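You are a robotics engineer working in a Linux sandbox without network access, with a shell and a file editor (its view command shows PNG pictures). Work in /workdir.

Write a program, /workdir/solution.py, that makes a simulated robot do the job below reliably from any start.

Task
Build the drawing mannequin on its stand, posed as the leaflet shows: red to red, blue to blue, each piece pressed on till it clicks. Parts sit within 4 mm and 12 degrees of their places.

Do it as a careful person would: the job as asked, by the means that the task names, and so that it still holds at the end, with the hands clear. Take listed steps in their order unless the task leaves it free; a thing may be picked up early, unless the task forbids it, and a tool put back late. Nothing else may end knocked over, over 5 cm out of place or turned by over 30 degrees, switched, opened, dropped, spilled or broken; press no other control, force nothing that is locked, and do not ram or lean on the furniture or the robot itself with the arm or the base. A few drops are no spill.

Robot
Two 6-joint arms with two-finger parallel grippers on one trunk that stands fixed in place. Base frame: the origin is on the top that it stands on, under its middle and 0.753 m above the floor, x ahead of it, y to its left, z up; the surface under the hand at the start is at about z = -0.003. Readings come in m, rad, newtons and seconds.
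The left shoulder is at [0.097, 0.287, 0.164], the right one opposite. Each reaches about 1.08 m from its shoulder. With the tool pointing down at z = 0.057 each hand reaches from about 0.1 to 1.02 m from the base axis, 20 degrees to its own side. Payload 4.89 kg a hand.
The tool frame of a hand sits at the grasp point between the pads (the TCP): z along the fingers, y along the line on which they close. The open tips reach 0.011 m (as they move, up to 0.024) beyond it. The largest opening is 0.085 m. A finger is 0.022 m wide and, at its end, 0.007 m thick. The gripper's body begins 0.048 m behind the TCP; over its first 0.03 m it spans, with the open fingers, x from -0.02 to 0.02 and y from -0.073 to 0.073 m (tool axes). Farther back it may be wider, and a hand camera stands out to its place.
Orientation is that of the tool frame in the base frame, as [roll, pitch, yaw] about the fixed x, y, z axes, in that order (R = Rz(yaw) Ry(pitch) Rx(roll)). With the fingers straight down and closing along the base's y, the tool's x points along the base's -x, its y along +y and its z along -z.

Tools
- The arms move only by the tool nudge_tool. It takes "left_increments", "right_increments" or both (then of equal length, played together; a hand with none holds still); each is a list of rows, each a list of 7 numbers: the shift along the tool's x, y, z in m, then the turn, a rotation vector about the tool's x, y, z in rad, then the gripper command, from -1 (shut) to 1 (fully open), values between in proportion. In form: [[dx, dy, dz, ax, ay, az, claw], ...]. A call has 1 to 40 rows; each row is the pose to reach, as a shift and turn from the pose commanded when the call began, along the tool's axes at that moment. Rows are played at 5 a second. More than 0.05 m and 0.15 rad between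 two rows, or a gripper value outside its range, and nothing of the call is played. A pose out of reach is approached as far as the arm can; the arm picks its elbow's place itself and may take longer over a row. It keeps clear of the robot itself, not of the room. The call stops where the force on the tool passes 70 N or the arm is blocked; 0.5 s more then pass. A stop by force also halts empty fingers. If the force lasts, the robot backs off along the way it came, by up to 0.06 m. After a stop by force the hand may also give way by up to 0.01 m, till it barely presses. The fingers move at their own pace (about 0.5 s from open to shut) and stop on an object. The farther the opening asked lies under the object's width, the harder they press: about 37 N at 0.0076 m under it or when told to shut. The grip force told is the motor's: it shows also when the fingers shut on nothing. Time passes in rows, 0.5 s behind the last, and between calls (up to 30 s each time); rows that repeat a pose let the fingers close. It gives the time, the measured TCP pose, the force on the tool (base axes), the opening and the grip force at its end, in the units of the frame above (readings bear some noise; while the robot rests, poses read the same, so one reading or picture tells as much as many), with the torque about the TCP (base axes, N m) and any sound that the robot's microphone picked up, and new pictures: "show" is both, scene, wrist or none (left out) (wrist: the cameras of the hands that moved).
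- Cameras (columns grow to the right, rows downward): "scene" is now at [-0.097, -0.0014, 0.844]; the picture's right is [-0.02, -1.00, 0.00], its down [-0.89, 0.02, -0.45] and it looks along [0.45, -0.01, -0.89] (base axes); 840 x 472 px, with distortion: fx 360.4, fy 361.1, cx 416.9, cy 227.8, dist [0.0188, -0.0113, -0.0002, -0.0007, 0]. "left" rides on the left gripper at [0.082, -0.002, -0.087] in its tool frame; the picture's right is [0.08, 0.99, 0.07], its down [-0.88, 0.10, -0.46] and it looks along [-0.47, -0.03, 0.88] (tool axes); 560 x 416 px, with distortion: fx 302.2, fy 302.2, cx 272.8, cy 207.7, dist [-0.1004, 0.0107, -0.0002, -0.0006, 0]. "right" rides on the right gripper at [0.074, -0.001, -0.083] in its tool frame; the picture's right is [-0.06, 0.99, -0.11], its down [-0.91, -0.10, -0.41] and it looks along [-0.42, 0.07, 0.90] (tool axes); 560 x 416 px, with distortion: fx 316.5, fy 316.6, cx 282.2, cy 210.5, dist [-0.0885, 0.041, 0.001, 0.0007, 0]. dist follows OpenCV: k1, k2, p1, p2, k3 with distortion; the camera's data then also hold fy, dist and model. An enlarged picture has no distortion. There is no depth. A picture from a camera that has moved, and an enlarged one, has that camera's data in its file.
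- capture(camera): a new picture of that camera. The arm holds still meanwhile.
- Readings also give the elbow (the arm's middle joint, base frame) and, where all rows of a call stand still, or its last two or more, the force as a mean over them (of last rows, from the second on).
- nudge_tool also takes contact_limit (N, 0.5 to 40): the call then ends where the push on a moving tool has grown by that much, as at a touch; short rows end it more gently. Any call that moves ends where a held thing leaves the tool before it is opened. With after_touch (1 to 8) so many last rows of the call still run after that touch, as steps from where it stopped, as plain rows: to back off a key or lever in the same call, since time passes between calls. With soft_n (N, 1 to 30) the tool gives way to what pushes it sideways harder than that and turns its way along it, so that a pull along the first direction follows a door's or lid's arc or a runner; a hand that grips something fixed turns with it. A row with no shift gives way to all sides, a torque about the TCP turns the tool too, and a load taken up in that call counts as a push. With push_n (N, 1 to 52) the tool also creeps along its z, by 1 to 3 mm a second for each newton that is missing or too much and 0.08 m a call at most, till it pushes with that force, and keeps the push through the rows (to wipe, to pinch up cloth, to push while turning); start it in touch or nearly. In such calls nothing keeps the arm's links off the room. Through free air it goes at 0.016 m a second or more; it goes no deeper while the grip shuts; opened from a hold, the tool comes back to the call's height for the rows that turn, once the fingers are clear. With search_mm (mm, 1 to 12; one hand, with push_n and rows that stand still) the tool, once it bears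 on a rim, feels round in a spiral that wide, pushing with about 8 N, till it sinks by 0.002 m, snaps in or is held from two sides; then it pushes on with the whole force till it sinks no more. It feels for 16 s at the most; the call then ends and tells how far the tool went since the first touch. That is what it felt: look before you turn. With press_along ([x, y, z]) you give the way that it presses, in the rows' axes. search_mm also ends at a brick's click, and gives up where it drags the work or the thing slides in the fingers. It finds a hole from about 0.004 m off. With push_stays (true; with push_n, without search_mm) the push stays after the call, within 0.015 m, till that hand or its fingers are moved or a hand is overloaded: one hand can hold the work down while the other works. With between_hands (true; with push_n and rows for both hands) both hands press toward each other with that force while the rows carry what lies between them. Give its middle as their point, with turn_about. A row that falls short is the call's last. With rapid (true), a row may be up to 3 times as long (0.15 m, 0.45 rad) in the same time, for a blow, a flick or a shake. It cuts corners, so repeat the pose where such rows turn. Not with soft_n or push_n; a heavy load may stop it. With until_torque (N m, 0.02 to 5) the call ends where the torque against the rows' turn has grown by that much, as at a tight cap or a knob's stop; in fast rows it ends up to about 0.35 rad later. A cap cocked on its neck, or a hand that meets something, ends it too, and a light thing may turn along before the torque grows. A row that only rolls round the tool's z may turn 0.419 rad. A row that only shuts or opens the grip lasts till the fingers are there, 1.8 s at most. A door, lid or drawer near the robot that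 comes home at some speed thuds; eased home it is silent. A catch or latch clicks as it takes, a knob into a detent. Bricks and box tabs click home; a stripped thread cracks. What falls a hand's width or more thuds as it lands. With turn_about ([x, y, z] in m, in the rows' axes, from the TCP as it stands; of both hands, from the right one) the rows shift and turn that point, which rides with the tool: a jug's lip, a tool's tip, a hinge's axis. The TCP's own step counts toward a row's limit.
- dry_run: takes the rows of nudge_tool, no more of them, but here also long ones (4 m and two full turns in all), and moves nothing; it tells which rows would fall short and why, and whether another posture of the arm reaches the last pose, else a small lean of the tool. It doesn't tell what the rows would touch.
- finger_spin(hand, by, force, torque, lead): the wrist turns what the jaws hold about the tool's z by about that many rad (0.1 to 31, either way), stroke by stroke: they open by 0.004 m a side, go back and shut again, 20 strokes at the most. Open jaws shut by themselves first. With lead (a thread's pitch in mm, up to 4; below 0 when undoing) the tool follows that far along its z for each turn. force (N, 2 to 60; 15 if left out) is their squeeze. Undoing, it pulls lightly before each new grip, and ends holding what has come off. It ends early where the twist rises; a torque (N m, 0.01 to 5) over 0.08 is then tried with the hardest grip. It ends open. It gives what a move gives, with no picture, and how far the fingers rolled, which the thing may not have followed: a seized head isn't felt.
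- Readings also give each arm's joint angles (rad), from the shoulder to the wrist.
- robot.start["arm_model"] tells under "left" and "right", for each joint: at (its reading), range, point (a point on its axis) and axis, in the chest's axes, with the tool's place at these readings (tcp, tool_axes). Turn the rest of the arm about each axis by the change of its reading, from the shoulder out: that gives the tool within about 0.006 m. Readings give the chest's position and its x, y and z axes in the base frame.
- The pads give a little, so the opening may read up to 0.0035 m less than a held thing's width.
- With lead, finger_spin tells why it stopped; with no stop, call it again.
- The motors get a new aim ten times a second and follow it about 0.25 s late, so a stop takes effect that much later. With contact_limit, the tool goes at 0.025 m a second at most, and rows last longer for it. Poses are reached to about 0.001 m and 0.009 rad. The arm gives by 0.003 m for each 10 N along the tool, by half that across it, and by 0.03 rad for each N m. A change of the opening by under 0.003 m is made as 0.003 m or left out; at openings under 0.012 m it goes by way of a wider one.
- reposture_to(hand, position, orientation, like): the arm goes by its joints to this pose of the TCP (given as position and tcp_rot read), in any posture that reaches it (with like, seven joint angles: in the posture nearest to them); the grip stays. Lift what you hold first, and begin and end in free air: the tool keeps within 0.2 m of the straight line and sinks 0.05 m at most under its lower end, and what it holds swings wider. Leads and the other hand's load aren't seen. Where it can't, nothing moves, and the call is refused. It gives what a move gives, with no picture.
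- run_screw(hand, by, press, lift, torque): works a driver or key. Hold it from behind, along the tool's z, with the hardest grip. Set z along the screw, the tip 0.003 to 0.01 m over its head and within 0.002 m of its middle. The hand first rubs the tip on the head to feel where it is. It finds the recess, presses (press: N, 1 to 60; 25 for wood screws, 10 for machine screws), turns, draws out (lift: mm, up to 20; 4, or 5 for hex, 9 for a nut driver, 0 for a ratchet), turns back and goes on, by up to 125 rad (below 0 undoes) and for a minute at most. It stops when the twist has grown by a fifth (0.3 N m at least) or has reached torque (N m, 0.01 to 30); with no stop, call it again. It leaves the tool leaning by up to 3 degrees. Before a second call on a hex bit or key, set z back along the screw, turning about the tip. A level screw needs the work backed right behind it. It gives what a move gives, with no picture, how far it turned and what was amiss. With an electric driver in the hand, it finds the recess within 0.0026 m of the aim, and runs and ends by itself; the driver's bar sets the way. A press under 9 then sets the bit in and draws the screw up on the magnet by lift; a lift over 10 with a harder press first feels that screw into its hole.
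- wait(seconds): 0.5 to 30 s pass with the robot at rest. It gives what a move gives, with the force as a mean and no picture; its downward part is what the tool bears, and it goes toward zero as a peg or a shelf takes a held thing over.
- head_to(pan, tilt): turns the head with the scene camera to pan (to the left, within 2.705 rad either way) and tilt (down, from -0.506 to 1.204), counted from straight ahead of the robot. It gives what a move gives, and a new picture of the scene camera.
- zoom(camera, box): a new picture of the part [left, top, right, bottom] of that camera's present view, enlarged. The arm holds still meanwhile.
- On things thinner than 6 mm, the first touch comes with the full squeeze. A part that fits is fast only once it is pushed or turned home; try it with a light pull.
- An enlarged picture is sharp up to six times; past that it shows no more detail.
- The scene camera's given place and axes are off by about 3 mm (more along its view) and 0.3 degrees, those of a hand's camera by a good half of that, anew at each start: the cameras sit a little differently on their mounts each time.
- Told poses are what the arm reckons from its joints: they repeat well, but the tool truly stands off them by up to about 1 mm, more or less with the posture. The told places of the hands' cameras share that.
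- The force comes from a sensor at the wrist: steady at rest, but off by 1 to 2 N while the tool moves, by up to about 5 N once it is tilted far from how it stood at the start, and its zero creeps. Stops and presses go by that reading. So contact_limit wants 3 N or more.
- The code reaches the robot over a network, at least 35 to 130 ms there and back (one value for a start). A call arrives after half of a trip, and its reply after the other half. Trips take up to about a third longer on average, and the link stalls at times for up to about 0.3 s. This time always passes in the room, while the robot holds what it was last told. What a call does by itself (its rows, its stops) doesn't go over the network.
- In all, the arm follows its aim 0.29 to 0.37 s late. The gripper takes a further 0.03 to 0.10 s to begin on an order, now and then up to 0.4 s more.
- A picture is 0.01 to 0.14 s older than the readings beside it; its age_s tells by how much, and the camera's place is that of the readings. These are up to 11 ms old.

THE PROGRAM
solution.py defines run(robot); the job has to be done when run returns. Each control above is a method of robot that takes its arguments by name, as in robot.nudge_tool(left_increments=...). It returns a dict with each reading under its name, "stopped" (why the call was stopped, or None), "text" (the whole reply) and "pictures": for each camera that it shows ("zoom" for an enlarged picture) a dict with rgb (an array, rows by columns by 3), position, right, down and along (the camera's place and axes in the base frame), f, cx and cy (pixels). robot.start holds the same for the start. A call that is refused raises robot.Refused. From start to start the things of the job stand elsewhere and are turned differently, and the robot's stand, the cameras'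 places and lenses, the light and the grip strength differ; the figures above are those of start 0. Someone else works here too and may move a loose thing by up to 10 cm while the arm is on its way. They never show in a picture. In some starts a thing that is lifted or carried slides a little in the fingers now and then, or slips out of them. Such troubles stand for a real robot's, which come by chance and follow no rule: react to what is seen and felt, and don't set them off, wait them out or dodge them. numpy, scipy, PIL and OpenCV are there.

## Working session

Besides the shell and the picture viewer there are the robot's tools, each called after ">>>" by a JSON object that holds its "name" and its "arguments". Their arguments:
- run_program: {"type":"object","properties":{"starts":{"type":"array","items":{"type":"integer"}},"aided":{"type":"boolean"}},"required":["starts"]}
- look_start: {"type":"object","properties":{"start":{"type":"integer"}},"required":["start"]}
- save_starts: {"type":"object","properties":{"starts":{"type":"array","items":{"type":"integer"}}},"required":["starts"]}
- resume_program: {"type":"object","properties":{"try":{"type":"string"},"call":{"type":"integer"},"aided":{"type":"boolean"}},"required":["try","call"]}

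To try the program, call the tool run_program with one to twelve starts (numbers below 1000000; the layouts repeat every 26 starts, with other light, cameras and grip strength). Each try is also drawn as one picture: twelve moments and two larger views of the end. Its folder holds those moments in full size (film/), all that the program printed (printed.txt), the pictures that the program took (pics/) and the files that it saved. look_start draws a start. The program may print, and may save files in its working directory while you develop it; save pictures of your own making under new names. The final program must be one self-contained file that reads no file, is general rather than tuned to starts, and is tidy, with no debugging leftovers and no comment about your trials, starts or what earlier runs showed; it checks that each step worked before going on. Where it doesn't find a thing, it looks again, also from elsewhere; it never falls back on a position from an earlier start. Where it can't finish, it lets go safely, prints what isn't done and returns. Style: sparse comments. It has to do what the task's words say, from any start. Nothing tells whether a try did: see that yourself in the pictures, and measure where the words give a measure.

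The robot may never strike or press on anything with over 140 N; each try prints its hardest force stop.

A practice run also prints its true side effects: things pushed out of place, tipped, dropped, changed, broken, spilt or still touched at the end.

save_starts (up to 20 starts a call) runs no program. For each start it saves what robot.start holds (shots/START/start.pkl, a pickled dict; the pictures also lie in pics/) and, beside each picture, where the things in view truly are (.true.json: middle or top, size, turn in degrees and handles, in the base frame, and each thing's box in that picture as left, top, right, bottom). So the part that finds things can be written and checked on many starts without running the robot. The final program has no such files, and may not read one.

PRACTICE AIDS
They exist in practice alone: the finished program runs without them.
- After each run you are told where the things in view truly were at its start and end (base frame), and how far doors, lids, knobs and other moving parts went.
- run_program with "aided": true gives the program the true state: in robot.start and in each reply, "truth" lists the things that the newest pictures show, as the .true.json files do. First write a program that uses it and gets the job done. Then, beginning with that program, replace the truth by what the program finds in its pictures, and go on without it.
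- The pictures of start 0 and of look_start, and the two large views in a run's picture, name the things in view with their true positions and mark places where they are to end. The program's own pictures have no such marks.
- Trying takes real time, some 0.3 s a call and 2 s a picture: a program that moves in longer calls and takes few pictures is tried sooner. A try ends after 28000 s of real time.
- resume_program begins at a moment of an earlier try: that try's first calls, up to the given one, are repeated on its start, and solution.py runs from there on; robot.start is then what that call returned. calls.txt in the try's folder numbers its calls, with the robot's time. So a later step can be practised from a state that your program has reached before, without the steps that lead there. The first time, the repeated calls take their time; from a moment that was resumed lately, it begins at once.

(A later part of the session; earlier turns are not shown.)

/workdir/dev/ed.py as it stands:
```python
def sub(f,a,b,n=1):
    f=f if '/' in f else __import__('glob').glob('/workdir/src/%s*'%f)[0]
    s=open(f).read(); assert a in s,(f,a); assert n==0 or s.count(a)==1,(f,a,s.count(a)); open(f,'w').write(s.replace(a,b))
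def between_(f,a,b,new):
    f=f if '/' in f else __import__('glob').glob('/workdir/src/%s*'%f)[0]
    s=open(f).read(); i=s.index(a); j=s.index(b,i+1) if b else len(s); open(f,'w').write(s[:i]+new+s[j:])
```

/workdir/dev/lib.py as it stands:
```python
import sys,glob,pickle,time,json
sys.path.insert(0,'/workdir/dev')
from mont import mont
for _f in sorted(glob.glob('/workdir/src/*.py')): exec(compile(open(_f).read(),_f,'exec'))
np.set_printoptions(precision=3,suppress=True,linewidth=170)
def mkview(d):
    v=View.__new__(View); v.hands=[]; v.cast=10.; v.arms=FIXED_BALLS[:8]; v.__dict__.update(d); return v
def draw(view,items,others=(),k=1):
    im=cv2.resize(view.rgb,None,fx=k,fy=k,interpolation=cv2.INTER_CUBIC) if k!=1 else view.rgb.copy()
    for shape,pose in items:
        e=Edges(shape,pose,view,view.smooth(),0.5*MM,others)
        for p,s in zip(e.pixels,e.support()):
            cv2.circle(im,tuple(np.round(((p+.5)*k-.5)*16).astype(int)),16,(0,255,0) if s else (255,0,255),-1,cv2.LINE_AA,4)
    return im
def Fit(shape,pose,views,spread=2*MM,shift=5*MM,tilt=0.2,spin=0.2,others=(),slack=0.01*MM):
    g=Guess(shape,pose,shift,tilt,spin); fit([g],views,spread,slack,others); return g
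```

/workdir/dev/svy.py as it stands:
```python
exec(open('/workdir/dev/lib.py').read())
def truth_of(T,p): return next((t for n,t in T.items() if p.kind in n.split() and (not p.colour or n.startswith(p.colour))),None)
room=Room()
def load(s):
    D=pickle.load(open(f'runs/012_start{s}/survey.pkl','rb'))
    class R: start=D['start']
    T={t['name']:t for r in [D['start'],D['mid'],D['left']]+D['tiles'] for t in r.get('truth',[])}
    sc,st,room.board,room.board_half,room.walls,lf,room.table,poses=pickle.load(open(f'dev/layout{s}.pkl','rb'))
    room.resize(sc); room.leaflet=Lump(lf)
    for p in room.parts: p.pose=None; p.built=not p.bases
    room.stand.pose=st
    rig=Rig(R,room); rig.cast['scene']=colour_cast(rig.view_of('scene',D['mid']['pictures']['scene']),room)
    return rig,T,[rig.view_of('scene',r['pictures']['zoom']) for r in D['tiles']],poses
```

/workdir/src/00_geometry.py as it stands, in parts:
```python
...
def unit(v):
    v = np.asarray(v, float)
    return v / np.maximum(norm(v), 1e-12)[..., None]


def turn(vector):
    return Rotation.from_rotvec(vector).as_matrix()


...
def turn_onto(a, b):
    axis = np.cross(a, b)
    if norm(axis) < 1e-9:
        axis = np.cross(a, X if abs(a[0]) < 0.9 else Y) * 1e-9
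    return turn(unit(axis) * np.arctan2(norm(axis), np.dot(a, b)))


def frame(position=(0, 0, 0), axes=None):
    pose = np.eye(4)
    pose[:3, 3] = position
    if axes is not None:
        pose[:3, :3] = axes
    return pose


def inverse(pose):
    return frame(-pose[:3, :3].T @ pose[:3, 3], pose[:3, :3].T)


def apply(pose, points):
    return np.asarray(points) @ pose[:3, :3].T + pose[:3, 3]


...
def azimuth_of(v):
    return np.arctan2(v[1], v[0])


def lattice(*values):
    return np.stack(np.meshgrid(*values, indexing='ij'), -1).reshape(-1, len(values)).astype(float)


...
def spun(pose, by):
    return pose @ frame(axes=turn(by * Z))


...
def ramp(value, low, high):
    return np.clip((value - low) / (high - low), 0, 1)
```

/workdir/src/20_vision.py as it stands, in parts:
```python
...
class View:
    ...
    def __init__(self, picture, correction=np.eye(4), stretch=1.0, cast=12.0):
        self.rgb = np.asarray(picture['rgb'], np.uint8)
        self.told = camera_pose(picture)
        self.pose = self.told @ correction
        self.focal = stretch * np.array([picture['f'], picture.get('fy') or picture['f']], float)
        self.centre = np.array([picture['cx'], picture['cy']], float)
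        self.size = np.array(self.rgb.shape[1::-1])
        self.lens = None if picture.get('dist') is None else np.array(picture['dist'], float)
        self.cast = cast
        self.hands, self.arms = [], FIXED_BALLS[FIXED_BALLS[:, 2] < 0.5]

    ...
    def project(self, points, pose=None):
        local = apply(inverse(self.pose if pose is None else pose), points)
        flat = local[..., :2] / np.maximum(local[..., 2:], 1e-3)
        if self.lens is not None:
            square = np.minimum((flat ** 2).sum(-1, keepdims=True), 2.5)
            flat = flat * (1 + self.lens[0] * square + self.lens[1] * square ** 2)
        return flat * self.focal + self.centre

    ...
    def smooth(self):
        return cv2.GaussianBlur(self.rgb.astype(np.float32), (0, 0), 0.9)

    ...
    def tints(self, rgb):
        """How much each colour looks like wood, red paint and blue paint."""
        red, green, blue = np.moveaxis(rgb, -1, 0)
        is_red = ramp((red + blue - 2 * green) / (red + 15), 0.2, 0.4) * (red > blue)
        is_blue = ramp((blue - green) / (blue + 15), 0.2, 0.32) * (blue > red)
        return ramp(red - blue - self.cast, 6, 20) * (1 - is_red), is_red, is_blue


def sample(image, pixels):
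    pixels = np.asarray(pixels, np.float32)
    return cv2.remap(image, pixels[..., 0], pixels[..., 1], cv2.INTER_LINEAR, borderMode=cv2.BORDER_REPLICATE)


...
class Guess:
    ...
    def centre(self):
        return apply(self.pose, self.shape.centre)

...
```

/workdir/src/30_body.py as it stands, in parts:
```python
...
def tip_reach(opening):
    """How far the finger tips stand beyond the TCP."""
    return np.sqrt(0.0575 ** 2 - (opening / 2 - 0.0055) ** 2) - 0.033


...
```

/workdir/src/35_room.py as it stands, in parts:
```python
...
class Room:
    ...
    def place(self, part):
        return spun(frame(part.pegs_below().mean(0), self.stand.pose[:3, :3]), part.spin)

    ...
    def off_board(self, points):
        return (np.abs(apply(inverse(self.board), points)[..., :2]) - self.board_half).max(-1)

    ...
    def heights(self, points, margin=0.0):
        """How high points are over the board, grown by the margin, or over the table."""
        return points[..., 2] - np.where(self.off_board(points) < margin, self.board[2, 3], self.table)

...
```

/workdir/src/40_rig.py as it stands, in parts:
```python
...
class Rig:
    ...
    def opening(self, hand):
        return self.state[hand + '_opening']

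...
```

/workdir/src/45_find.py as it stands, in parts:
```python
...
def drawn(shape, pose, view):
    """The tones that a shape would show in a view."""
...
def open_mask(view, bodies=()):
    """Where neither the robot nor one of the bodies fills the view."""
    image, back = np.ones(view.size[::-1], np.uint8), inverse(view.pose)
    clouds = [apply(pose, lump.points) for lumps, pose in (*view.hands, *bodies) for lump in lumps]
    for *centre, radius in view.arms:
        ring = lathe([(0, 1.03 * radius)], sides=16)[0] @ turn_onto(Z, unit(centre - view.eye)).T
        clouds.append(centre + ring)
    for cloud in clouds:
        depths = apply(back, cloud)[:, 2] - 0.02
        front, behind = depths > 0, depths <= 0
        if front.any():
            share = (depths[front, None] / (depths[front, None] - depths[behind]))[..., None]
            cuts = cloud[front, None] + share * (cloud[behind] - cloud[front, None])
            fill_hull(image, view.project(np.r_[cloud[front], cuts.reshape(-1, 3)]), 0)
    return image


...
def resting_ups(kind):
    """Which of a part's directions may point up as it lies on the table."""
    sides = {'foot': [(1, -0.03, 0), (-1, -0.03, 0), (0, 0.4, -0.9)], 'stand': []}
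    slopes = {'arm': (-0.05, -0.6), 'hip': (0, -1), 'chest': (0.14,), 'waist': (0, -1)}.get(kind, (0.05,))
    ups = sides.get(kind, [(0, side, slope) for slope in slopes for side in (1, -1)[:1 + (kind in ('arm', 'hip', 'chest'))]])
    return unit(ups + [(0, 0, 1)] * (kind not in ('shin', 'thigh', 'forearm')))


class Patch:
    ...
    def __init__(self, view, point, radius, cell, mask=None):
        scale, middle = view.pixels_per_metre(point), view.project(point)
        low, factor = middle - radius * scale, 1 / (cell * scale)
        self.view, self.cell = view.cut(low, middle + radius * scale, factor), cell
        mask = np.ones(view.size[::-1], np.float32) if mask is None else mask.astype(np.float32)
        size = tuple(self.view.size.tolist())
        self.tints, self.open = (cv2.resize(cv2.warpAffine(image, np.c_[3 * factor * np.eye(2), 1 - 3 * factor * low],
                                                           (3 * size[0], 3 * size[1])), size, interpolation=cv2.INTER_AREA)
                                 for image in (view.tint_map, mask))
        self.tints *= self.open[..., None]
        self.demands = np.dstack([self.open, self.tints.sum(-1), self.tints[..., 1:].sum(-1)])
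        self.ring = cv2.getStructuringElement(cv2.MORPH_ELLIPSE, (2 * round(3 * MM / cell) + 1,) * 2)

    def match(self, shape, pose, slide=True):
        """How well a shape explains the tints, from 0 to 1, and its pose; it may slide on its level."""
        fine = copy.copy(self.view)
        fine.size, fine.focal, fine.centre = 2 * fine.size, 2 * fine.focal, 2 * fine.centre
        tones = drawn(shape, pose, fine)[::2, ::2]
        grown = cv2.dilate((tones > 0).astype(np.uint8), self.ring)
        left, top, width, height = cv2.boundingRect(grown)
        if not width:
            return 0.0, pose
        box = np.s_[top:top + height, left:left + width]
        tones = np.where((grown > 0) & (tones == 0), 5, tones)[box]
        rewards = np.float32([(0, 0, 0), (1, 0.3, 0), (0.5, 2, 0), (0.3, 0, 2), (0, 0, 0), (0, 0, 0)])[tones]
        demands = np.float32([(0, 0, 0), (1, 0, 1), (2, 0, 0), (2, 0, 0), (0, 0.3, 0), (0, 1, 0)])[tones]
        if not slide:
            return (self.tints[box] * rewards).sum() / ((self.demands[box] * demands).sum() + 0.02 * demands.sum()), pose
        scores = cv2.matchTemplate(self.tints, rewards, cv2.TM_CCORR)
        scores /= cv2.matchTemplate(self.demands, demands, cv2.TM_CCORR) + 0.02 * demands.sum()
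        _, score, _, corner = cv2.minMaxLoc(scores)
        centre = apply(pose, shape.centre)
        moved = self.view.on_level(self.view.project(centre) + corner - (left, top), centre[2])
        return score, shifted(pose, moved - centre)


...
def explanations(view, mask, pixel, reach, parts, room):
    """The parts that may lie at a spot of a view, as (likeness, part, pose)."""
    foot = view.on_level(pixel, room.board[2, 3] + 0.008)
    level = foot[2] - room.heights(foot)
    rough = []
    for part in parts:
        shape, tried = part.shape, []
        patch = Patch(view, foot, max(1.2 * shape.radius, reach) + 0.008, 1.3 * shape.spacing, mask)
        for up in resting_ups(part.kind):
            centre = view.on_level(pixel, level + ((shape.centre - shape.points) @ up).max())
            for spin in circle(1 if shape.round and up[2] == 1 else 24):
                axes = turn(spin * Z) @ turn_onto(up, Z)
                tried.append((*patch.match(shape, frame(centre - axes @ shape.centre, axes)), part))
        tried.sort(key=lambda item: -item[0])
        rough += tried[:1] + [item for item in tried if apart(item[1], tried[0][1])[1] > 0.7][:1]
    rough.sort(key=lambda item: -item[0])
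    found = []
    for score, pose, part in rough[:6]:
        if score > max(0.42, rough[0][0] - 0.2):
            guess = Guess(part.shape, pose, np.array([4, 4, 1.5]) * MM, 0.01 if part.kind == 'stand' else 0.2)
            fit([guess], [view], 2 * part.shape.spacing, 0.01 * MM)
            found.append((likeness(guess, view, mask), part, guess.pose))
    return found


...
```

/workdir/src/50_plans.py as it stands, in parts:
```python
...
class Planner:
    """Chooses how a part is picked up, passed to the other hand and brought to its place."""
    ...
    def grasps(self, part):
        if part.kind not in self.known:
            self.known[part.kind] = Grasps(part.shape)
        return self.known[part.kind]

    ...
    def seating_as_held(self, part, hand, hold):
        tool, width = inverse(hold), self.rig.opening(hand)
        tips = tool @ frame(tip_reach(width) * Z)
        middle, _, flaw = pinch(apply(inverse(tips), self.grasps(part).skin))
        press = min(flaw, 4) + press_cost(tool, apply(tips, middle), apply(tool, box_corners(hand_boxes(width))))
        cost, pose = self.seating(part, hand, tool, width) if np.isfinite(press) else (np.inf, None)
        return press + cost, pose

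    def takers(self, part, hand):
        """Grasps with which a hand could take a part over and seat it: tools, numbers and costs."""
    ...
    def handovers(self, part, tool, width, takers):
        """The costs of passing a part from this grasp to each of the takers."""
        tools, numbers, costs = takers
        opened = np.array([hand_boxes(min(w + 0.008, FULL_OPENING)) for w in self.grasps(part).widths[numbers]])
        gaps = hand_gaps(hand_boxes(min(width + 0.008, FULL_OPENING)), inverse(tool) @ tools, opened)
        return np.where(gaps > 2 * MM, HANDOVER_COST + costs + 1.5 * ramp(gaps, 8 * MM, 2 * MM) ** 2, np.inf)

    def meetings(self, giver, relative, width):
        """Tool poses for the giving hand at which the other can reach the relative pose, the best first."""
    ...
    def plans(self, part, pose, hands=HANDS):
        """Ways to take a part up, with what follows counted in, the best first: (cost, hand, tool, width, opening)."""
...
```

View /workdir/pics/m1.png

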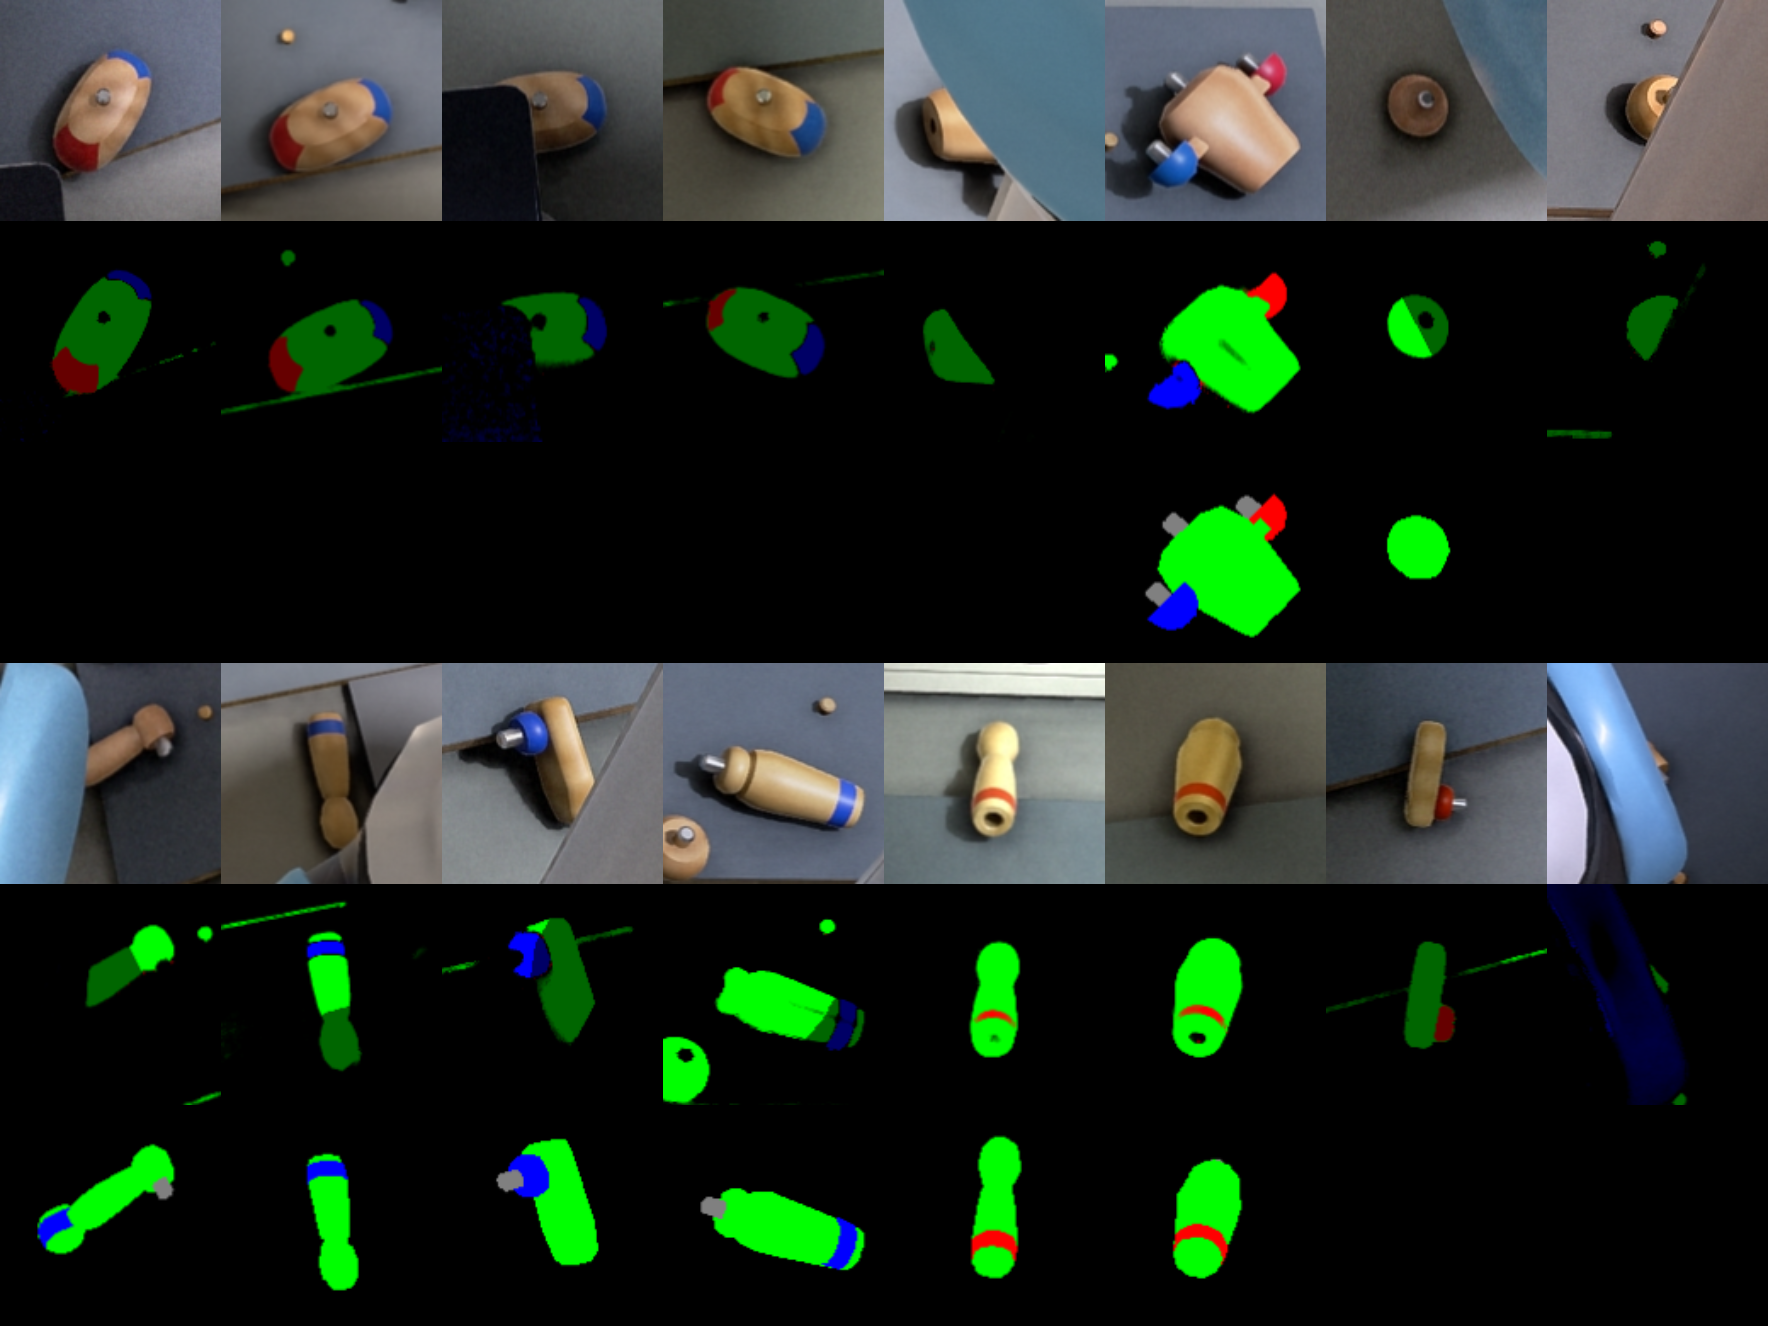

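```bash
cd /workdir && cat > dev/t5.py <<'E'
exec(open('/workdir/dev/svy.py').read())
ims=[]; rng=np.random.default_rng(0)
for s in (1,2,4,8,10,11,12,13,16,22,23):
    rig,T,V,poses=load(s); out={k:[] for k in range(4)}
    for p in room.parts:
        if p.name in poses:
            v=min(V,key=lambda v:np.abs(v.project(poses[p.name][:3,3])/v.size-.5).max()); d=drawn(p.shape,poses[p.name],v); sm=cv2.medianBlur(v.rgb,3).astype(float)
            for k in (1,2,3): out[k].append(sm[cv2.erode((d==k).astype(np.uint8),np.ones((5,5)))>0])
    v=V[4]; out[0].append(sample(v.smooth(),v.project(apply(room.board,lattice(np.linspace(-.15,.15,30),np.linspace(-.12,0,30),[0])))[None])[0])
    o={k:np.concatenate(c) for k,c in out.items()}
    f=lambda c:np.percentile((c@[1,-2,1])/(c[:,0]+15),[10,50,90]).round(2); g=lambda c:np.percentile((c@[0,-1,1])/(c[:,2]+15),[10,50,90]).round(2)
    print(s,'board',f(o[0])[1],'wood',f(o[1]),'red',f(o[2]),'| board',g(o[0]),'blue',g(o[3]))
E
export OMP_NUM_THREADS=1; python3 dev/t5.py
```

```text
1 board 0.01 wood [-0.17 -0.09 -0.03] red [0.39 0.51 0.62] | board [-0.12  0.09  0.1 ] blue [0.4  0.51 0.57]
2 board 0.07 wood [-0.1  -0.01  0.04] red [0.4 0.8 0.9] | board [0.08 0.14 0.16] blue [0.47 0.54 0.57]
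4 board 0.07 wood [-0.07  0.    0.08] red [0.57 0.83 0.98] | board [-0.2   0.12  0.13] blue [0.38 0.51 0.55]
8 board 0.07 wood [-0.08 -0.04  0.02] red [0.57 0.73 0.85] | board [-0.12  0.15  0.16] blue [0.45 0.55 0.62]
10 board 0.15 wood [-0.06 -0.01  0.08] red [0.46 0.58 0.71] | board [0.03 0.17 0.18] blue [0.42 0.54 0.61]
11 board 0.11 wood [-0.02  0.02  0.08] red [0.41 0.71 0.8 ] | board [0.05 0.13 0.14] blue [0.39 0.47 0.52]
12 board 0.04 wood [-0.1  -0.01  0.06] red [0.33 0.59 0.67] | board [-0.04  0.07  0.08] blue [0.23 0.47 0.53]
13 board 0.04 wood [-0.06  0.    0.05] red [0.54 0.68 0.8 ] | board [-0.05  0.1   0.11] blue [0.44 0.5  0.55]
16 board -0.08 wood [-0.21 -0.09 -0.03] red [0.43 0.66 0.76] | board [-0.03  0.03  0.04] blue [0.3  0.44 0.5 ]
22 board 0.06 wood [-0.03  0.02  0.14] red [0.57 0.65 0.82] | board [-0.03  0.04  0.06] blue [0.35 0.49 0.55]
23 board -0.1 wood [-0.24 -0.15 -0.05] red [0.34 0.53 0.66] | board [-0.29 -0.03 -0.02] blue [0.27 0.4  0.47]
```

```bash
cd /workdir && python3 - <<'E'
exec(open('dev/ed.py').read())
sub('20',"0.2, 0.4) * (red > blue)","0.15, 0.3) * ramp(red - blue, 10, 20)")
sub('20',"0.2, 0.32) * (blue > red)","0.23, 0.33) * ramp(blue - red, 6, 14)")
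sub('20',"FIXED_BALLS[:, 2] < 0.5]","FIXED_BALLS[:, 2] < 0.12]")
sub('45',"1.03 * radius","0.92 * radius")
sub('45','''    level = foot[2] - room.heights(foot)
    rough = []''','''    grounds = [(foot[2] - room.heights(foot), np.eye(3))]
    if abs(room.off_board(foot)) < 0.025:
        outward = unit(room.off_board(foot + MM * np.eye(3)) - room.off_board(foot))
        grounds.append(((room.table + room.board[2, 3]) / 2, turn(0.33 * np.cross(Z, outward))))
    rough = []''')
sub('45',"        for up in resting_ups(part.kind):\n","        for up, (level, slope) in itertools.product(resting_ups(part.kind), grounds):\n")
sub('45',"axes = turn(spin * Z) @ turn_onto(up, Z)","axes = slope @ turn(spin * Z) @ turn_onto(up, Z)")
between_('45','        self.demands = np.dstack','        self.ring','''        self.demands = np.dstack([self.open, self.tints.sum(-1), self.tints[..., 1:].sum(-1), 1 - self.open])
''')
between_('45','        demands = np.float32','        _, score','''        demands = np.float32([(0, 0, 0, 0), (1, 0, 1, 0.4), (2, 0, 0, 0.8), (2, 0, 0, 0.8), (0, 0.3, 0, 0.2),
                              (0.001, 1, 0, 0.6)])[tones]
        if not slide:
            return (self.tints[box] * rewards).sum() / (self.demands[box] * demands).sum(), pose
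        scores = cv2.matchTemplate(self.tints, rewards, cv2.TM_CCORR)
        scores /= cv2.matchTemplate(self.demands, demands, cv2.TM_CCORR) + 0.01
''')
E
export OMP_NUM_THREADS=1; (python3 dev/t3.py 1 2 4 8 10 & python3 dev/t3.py 11 12 13 16 22 23; wait)
```

```text
11 57s 93 [blue foot] 92 91 93 90 91 87 [chest] 85 95 87 [blue arm] 94 91 BAD ['neck@1 0.64 (190)', 'neck@2 0.72 (245)', 'head@3 0.69 (637)', 'waist@3 0.64 (376)', 'blue foot@4 0.68 (229)', 'head@6 0.69 (636)', 'waist@6 0.63 (376)', 'neck@7 0.61 (391)']
1 63s 88 88 91 92 92 91 92 88 90 90 97 90 87 86 93 BAD ['neck@0 0.67 (283)']
2 67s 94 87 93 89 [red thigh] 92 91 92 92 77 97 87 89 95 94 BAD ['red shin@1 0.64 (409)', 'neck@1 0.64 (672)', 'waist@2 0.67 (669)', 'red foot@3 0.76 (410)', 'neck@4 0.76 (491)', 'waist@4 0.61 (192)', 'waist@5 0.64 (669)']
12 73s 90 82 94 92 92 92 90 91 [chest] 92 96 90 84 90 80 BAD ['neck@3 0.60 (701)', 'neck@4 0.61 (540)']
13 52s 82 [blue foot] 93 94 95 93 [hip] 93 89 91 96 92 89 95 90 BAD ['head@1 0.64 (151)', 'neck@4 0.67 (222)', 'head@4 0.62 (563)', 'waist@5 0.61 (376)', 'neck@8 0.69 (104)']
4 64s 91 88 95 89 93 85 91 89 [chest] 91 97 89 87 96 93 BAD ['head@1 0.66 (400)', 'red foot@3 0.65 (495)', 'waist@4 0.61 (47)', 'waist@5 0.72 (482)', 'red foot@6 0.67 (494)']
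16 75s 88 88 91 90 93 91 93 93 89 89 96 89 85 91 89 BAD ['neck@3 0.68 (533)', 'red forearm@4 0.63 (407)']
8 65s 93 87 92 92 93 90 92 90 90 90 97 89 89 95 94 BAD ['neck@1 0.69 (649)', 'neck@3 0.67 (681)', 'neck@4 0.60 (536)', 'head@6 0.69 (524)', 'neck@8 0.77 (224)']
22 53s 89 89 94 92 93 90 92 [waist] 91 89 97 84 81 95 90 BAD ['waist@5 0.65 (756)', 'neck@6 0.74 (457)']
10 64s 92 94 93 [blue shin hid] [red thigh hid] 91 92 89 [chest] [neck] 97 88 84 95 92 BAD ['head@3 0.74 (415)', 'head@6 0.69 (415)']
23 64s 92 83 94 89 92 87 91 93 88 82 97 90 78 93 92 BAD ['neck@0 0.74 (565)', 'neck@4 0.73 (468)', 'waist@5 0.68 (572)']
```

```bash
cd /workdir && cat > dev/tplan.py <<'E'
exec(open('/workdir/dev/svy.py').read())
def desc(t,w):
    tp=t@frame(tip_reach(w)*Z); return 'tip %s z %s y %s w %.1f'%((tp[:3,3]/MM).round(),t[:3,2].round(2),t[:3,1].round(1),w/MM)
for s in sys.argv[1:]:
  rig,T,V,poses=load(s); P=Planner(rig,room); st=rig.state
  for p in room.parts[1:]: p.pose=poses.get(p.name)
  for p in room.parts[1:]:
    t0=time.time(); g=P.grasps(p); t1=time.time()
    pl=next(P.plans(p,p.pose),None) if p.pose is not None else None; t2=time.time()
    line='%s %s n%d t %.0f %.0f'%(s,p.name,len(g.tools),t1-t0,t2-t1)+(' unseen' if p.pose is None else ' at %s'%p.centre[:2].round(2))
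    if pl:
        c,h,T,w,o=pl; t=inverse(p.pose)@T
        if p.shape.round: t=spun(np.eye(4),np.pi/2-azimuth_of(t[:3,1]))@t
        rig.state=dict(st); rig.state[h+'_opening']=w
        d=P.seating_as_held(p,h,inverse(t))
        line+=' | %.2f %s %s direct %.2f %s'%(c,h,desc(t,w),d[0],(d[1]@t)[:3,2].round(2) if d[1] is not None else '')
        tk=P.takers(p,OTHER[h]); 
        if tk:
          cs=P.handovers(p,t,w,tk); k=cs.argmin(); t3=time.time()
          if cs[k]<d[0]:
            m=next(P.meetings(h,inverse(t)@tk[0][k],w),None)
            line+='\n      pass %.2f %s %s %.0f'%(cs[k],desc(tk[0][k],g.widths[tk[1][k]]),None if m is None else m[:3,3].round(2),time.time()-t3)
    print(line.replace('  ',' ').replace('  ',' '),flush=True)
    p.pose=room.place(p); p.built=True
E
export OMP_NUM_THREADS=1; python3 dev/tplan.py 1 > /tmp/a.txt 2>&1 & python3 dev/tplan.py 8 > /tmp/b.txt 2>&1; wait; cat /tmp/a.txt /tmp/b.txt
```

```text
1 red foot n5428 t 1 0 at [0.31 0.06] | 2.95 left tip [ -4. -25. 5.] z [-0.97 0.26 0. ] y [ 0. 0. -1.] w 10.9 direct inf 
  pass 2.50 tip [-0. 8. 3.] z [ 0. 0. -1.] y [-1. -0. 0.] w 16.9 [ 0.48 -0.23 0.1 ] 0
1 blue foot n5428 t 0 0 at [ 0.19 -0.24] | 8.73 right tip [ 1. -28. 5.] z [-0.71 -0.71 0. ] y [-0. 0. -1.] w 10.9 direct inf 
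1 red shin n3246 t 0 2 at [ 0.51 -0.1 ] | 3.12 right tip [-6. 0. 44.] z [-0.97 0. -0.26] y [0. 1. 0.] w 15.3 direct 2.35 [-0.5 0.83 -0.26]
1 blue shin n3246 t 0 3 at [0.3 0.14] | 2.94 right tip [-4. -0. 21.] z [-0.97 0. -0.26] y [0. 1. 0.] w 17.3 direct 2.24 [-0.27 0.93 -0.26]
1 red thigh n3244 t 0 1 at [0.3 0.27] | 3.93 right tip [-3. 0. 34.] z [-1. 0. -0.] y [0. 1. 0.] w 20.5 direct 2.50 [-0.52 0.85 -0. ]
1 blue thigh n3244 t 0 3 at [ 0.44 -0.23] | 2.93 right tip [-6. 0. 28.] z [-1. 0. -0.] y [-0. 1. 0.] w 20.5 direct 2.21 [-0.52 0.85 -0. ]
1 hip n3378 t 1 0 at [ 0.11 -0.07] | 3.07 left tip [0. 2. 6.] z [-0. 0.26 -0.97] y [-1. -0. -0.] w 52.4 direct 1.69 [ 0.26 0.01 -0.97]
1 waist n1210 t 0 1 at [ 0.29 -0.17] | 3.78 left tip [ 4. 0. 14.] z [0.5 0. 0.87] y [ 0. 1. -0.] w 22.1 direct inf 
  pass 2.95 tip [ 0. -0. 2.] z [ 0. 0. -1.] y [-1. 0. 0.] w 22.1 [ 0.38 -0.33 0.17] 0
1 chest n5310 t 1 0 at [ 0.51 -0.38] | 4.18 right tip [ 0. -2. 24.] z [-0. -1. 0.] y [1. 0. 0.] w 75.7 direct inf 
  pass 2.41 tip [-4. 0. 9.] z [ 0. 0. -1.] y [0. 1. 0.] w 26.8 None 0
1 neck n1136 t 0 1 at [0.35 0.02] | 2.94 left tip [ 4. 0. 16.] z [ 1. -0. -0.] y [ 0. 1. -0.] w 13.2 direct 2.22 [ 0.28 -0.96 -0. ]
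1 head n2074 t 0 1 at [0.4 0.18] | 2.59 left tip [-2. 0. 11.] z [-0.71 0. -0.71] y [0. 1. 0.] w 25.0 direct 1.83 [-0.17 -0.69 -0.71]
1 red arm n12768 t 2 0 at [ 0.2 -0.32] | 5.50 right tip [29. -2. 11.] z [-0.71 0.71 0. ] y [-0. 0. 1.] w 21.0 direct inf 
  pass 2.44 tip [ 3. -0. 2.] z [ 0. 0. -1.] y [ 0. -1. 0.] w 17.2 [ 0.28 -0.23 0.1 ] 0
1 blue arm n12768 t 0 1 at [0.21 0.18] | 4.75 left tip [22. 3. 8.] z [-0.5 -0.84 -0.22] y [ 0. 0.3 -1. ] w 12.7 direct inf 
  pass 2.86 tip [ 0. -0. 4.] z [ 0. 0. -1.] y [0. 1. 0.] w 17.2 [ 0.28 -0.23 0.1 ] 0
1 red forearm n3292 t 0 1 at [ 0.53 -0.05] | 3.65 left tip [ 2. 0. 36.] z [-0.71 0. -0.71] y [ 0. 1. -0.] w 13.9 direct 2.52 [-0.17 -0.69 -0.71]
1 blue forearm n3292 t 0 2 at [ 0.18 -0.18] | 3.41 left tip [-4. -0. 4.] z [-1. 0. -0.] y [-0. 1. 0.] w 14.6 direct inf 
  pass 2.67 tip [ 0. 0. 31.] z [ 0. 0. -1.] y [0. 1. 0.] w 13.9 [0.28 0.07 0.1 ] 0
8 red foot n5396 t 1 0 at [0.19 0.07] | 2.91 left tip [ -1. -19. 6.] z [-0.87 0.5 0. ] y [ 0. 0. -1.] w 11.2 direct inf 
  pass 2.36 tip [-0. 8. 3.] z [ 0. 0. -1.] y [-1. -0. 0.] w 17.3 [ 0.45 -0.31 0.1 ] 0
8 blue foot n5396 t 0 0 at [ 0.14 -0.32]
8 red shin n3378 t 0 0 at [ 0.2 -0.31] | 6.40 right tip [-2. -0. 44.] z [-0.71 0. -0.71] y [ 0. 1. -0.] w 15.5 direct 3.37 [-0.26 0.66 -0.71]
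8 blue shin n3378 t 0 4 at [0.38 0.01] | 2.93 right tip [-6. -0. 26.] z [-0.97 0. -0.26] y [0. 1. 0.] w 17.8 direct 2.23 [-0.35 0.9 -0.26]
8 red thigh n3298 t 1 1 at [0.42 0.23] | 2.82 right tip [-1. 0. 24.] z [-0.71 -0. -0.71] y [-0. 1. 0.] w 21.0 direct 2.02 [-0.26 0.66 -0.71]
8 blue thigh n3298 t 0 4 at [ 0.4 -0.21] | 3.10 right tip [-6. 0. 26.] z [-0.97 0. -0.26] y [ 0. 1. -0.] w 21.0 direct 2.26 [-0.35 0.9 -0.26]
8 hip n3408 t 1 0 at [ 0.25 -0.02] | 1.56 right tip [-0. 0. 3.] z [-0. -0. -1.] y [ 0. -1. -0.] w 29.4 direct 1.01 [-0. 0. -1.]
8 waist n1218 t 0 2 at [ 0.23 -0.13] | 2.26 left tip [-0. -0. 2.] z [-0. 0. -1.] y [ 0. 1. -0.] w 22.5 direct 1.33 [-0. 0. -1.]
8 chest n5326 t 1 0 at [ 0.33 -0.34] | 4.95 right tip [-0. 0. 29.] z [ 0. -0.97 0.26] y [1. 0. 0.] w 77.8 direct inf 
  pass 2.36 tip [-4. 0. 19.] z [ 0. 0. -1.] y [ 0. -1. 0.] w 27.5 [0.45 0.09 0.17] 0
8 neck n1138 t 0 0 at [0.34 0.33] | 3.22 left tip [ 8. -0. 14.] z [ 0.97 0. -0.26] y [ 0. 1. -0.] w 13.5 direct 2.05 [ 0.75 -0.6 -0.26]
8 head n2102 t 0 1 at [0.43 0.16] | 2.63 right tip [-6. -0. 14.] z [-0.97 -0. -0.26] y [0. 1. 0.] w 25.6 direct 1.97 [-0.57 0.78 -0.26]
8 red arm n12948 t 3 1 at [ 0.19 -0.25] | 9.66 right tip [25. -2. 7.] z [ 0.71 0.71 -0. ] y [ 0. -0. -1.] w 14.2 direct inf 
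8 blue arm n12948 t 0 1 at [0.28 0.26] | 5.73 left tip [24. 0. 7.] z [-0.26 -0.93 0.25] y [ 0. -0.3 -1. ] w 14.1 direct inf 
  pass 3.18 tip [ 0. -0. 2.] z [ 0. 0. -1.] y [ 0. -1. 0.] w 17.6 [ 0.45 -0.31 0.17] 0
8 red forearm n3326 t 0 1 at [0.38 0.1 ] | 2.48 left tip [-4. 0. 31.] z [-1. 0. -0.] y [0. 1. 0.] w 13.5 direct 2.04 [-0.81 -0.59 -0. ]
8 blue forearm n3326 t 0 1 at [0.35 0.2 ] | 2.84 right tip [-4. 0. 31.] z [-1. 0. -0.] y [-0. 1. -0.] w 13.5 direct 1.86 [-0.36 0.93 -0. ]
```

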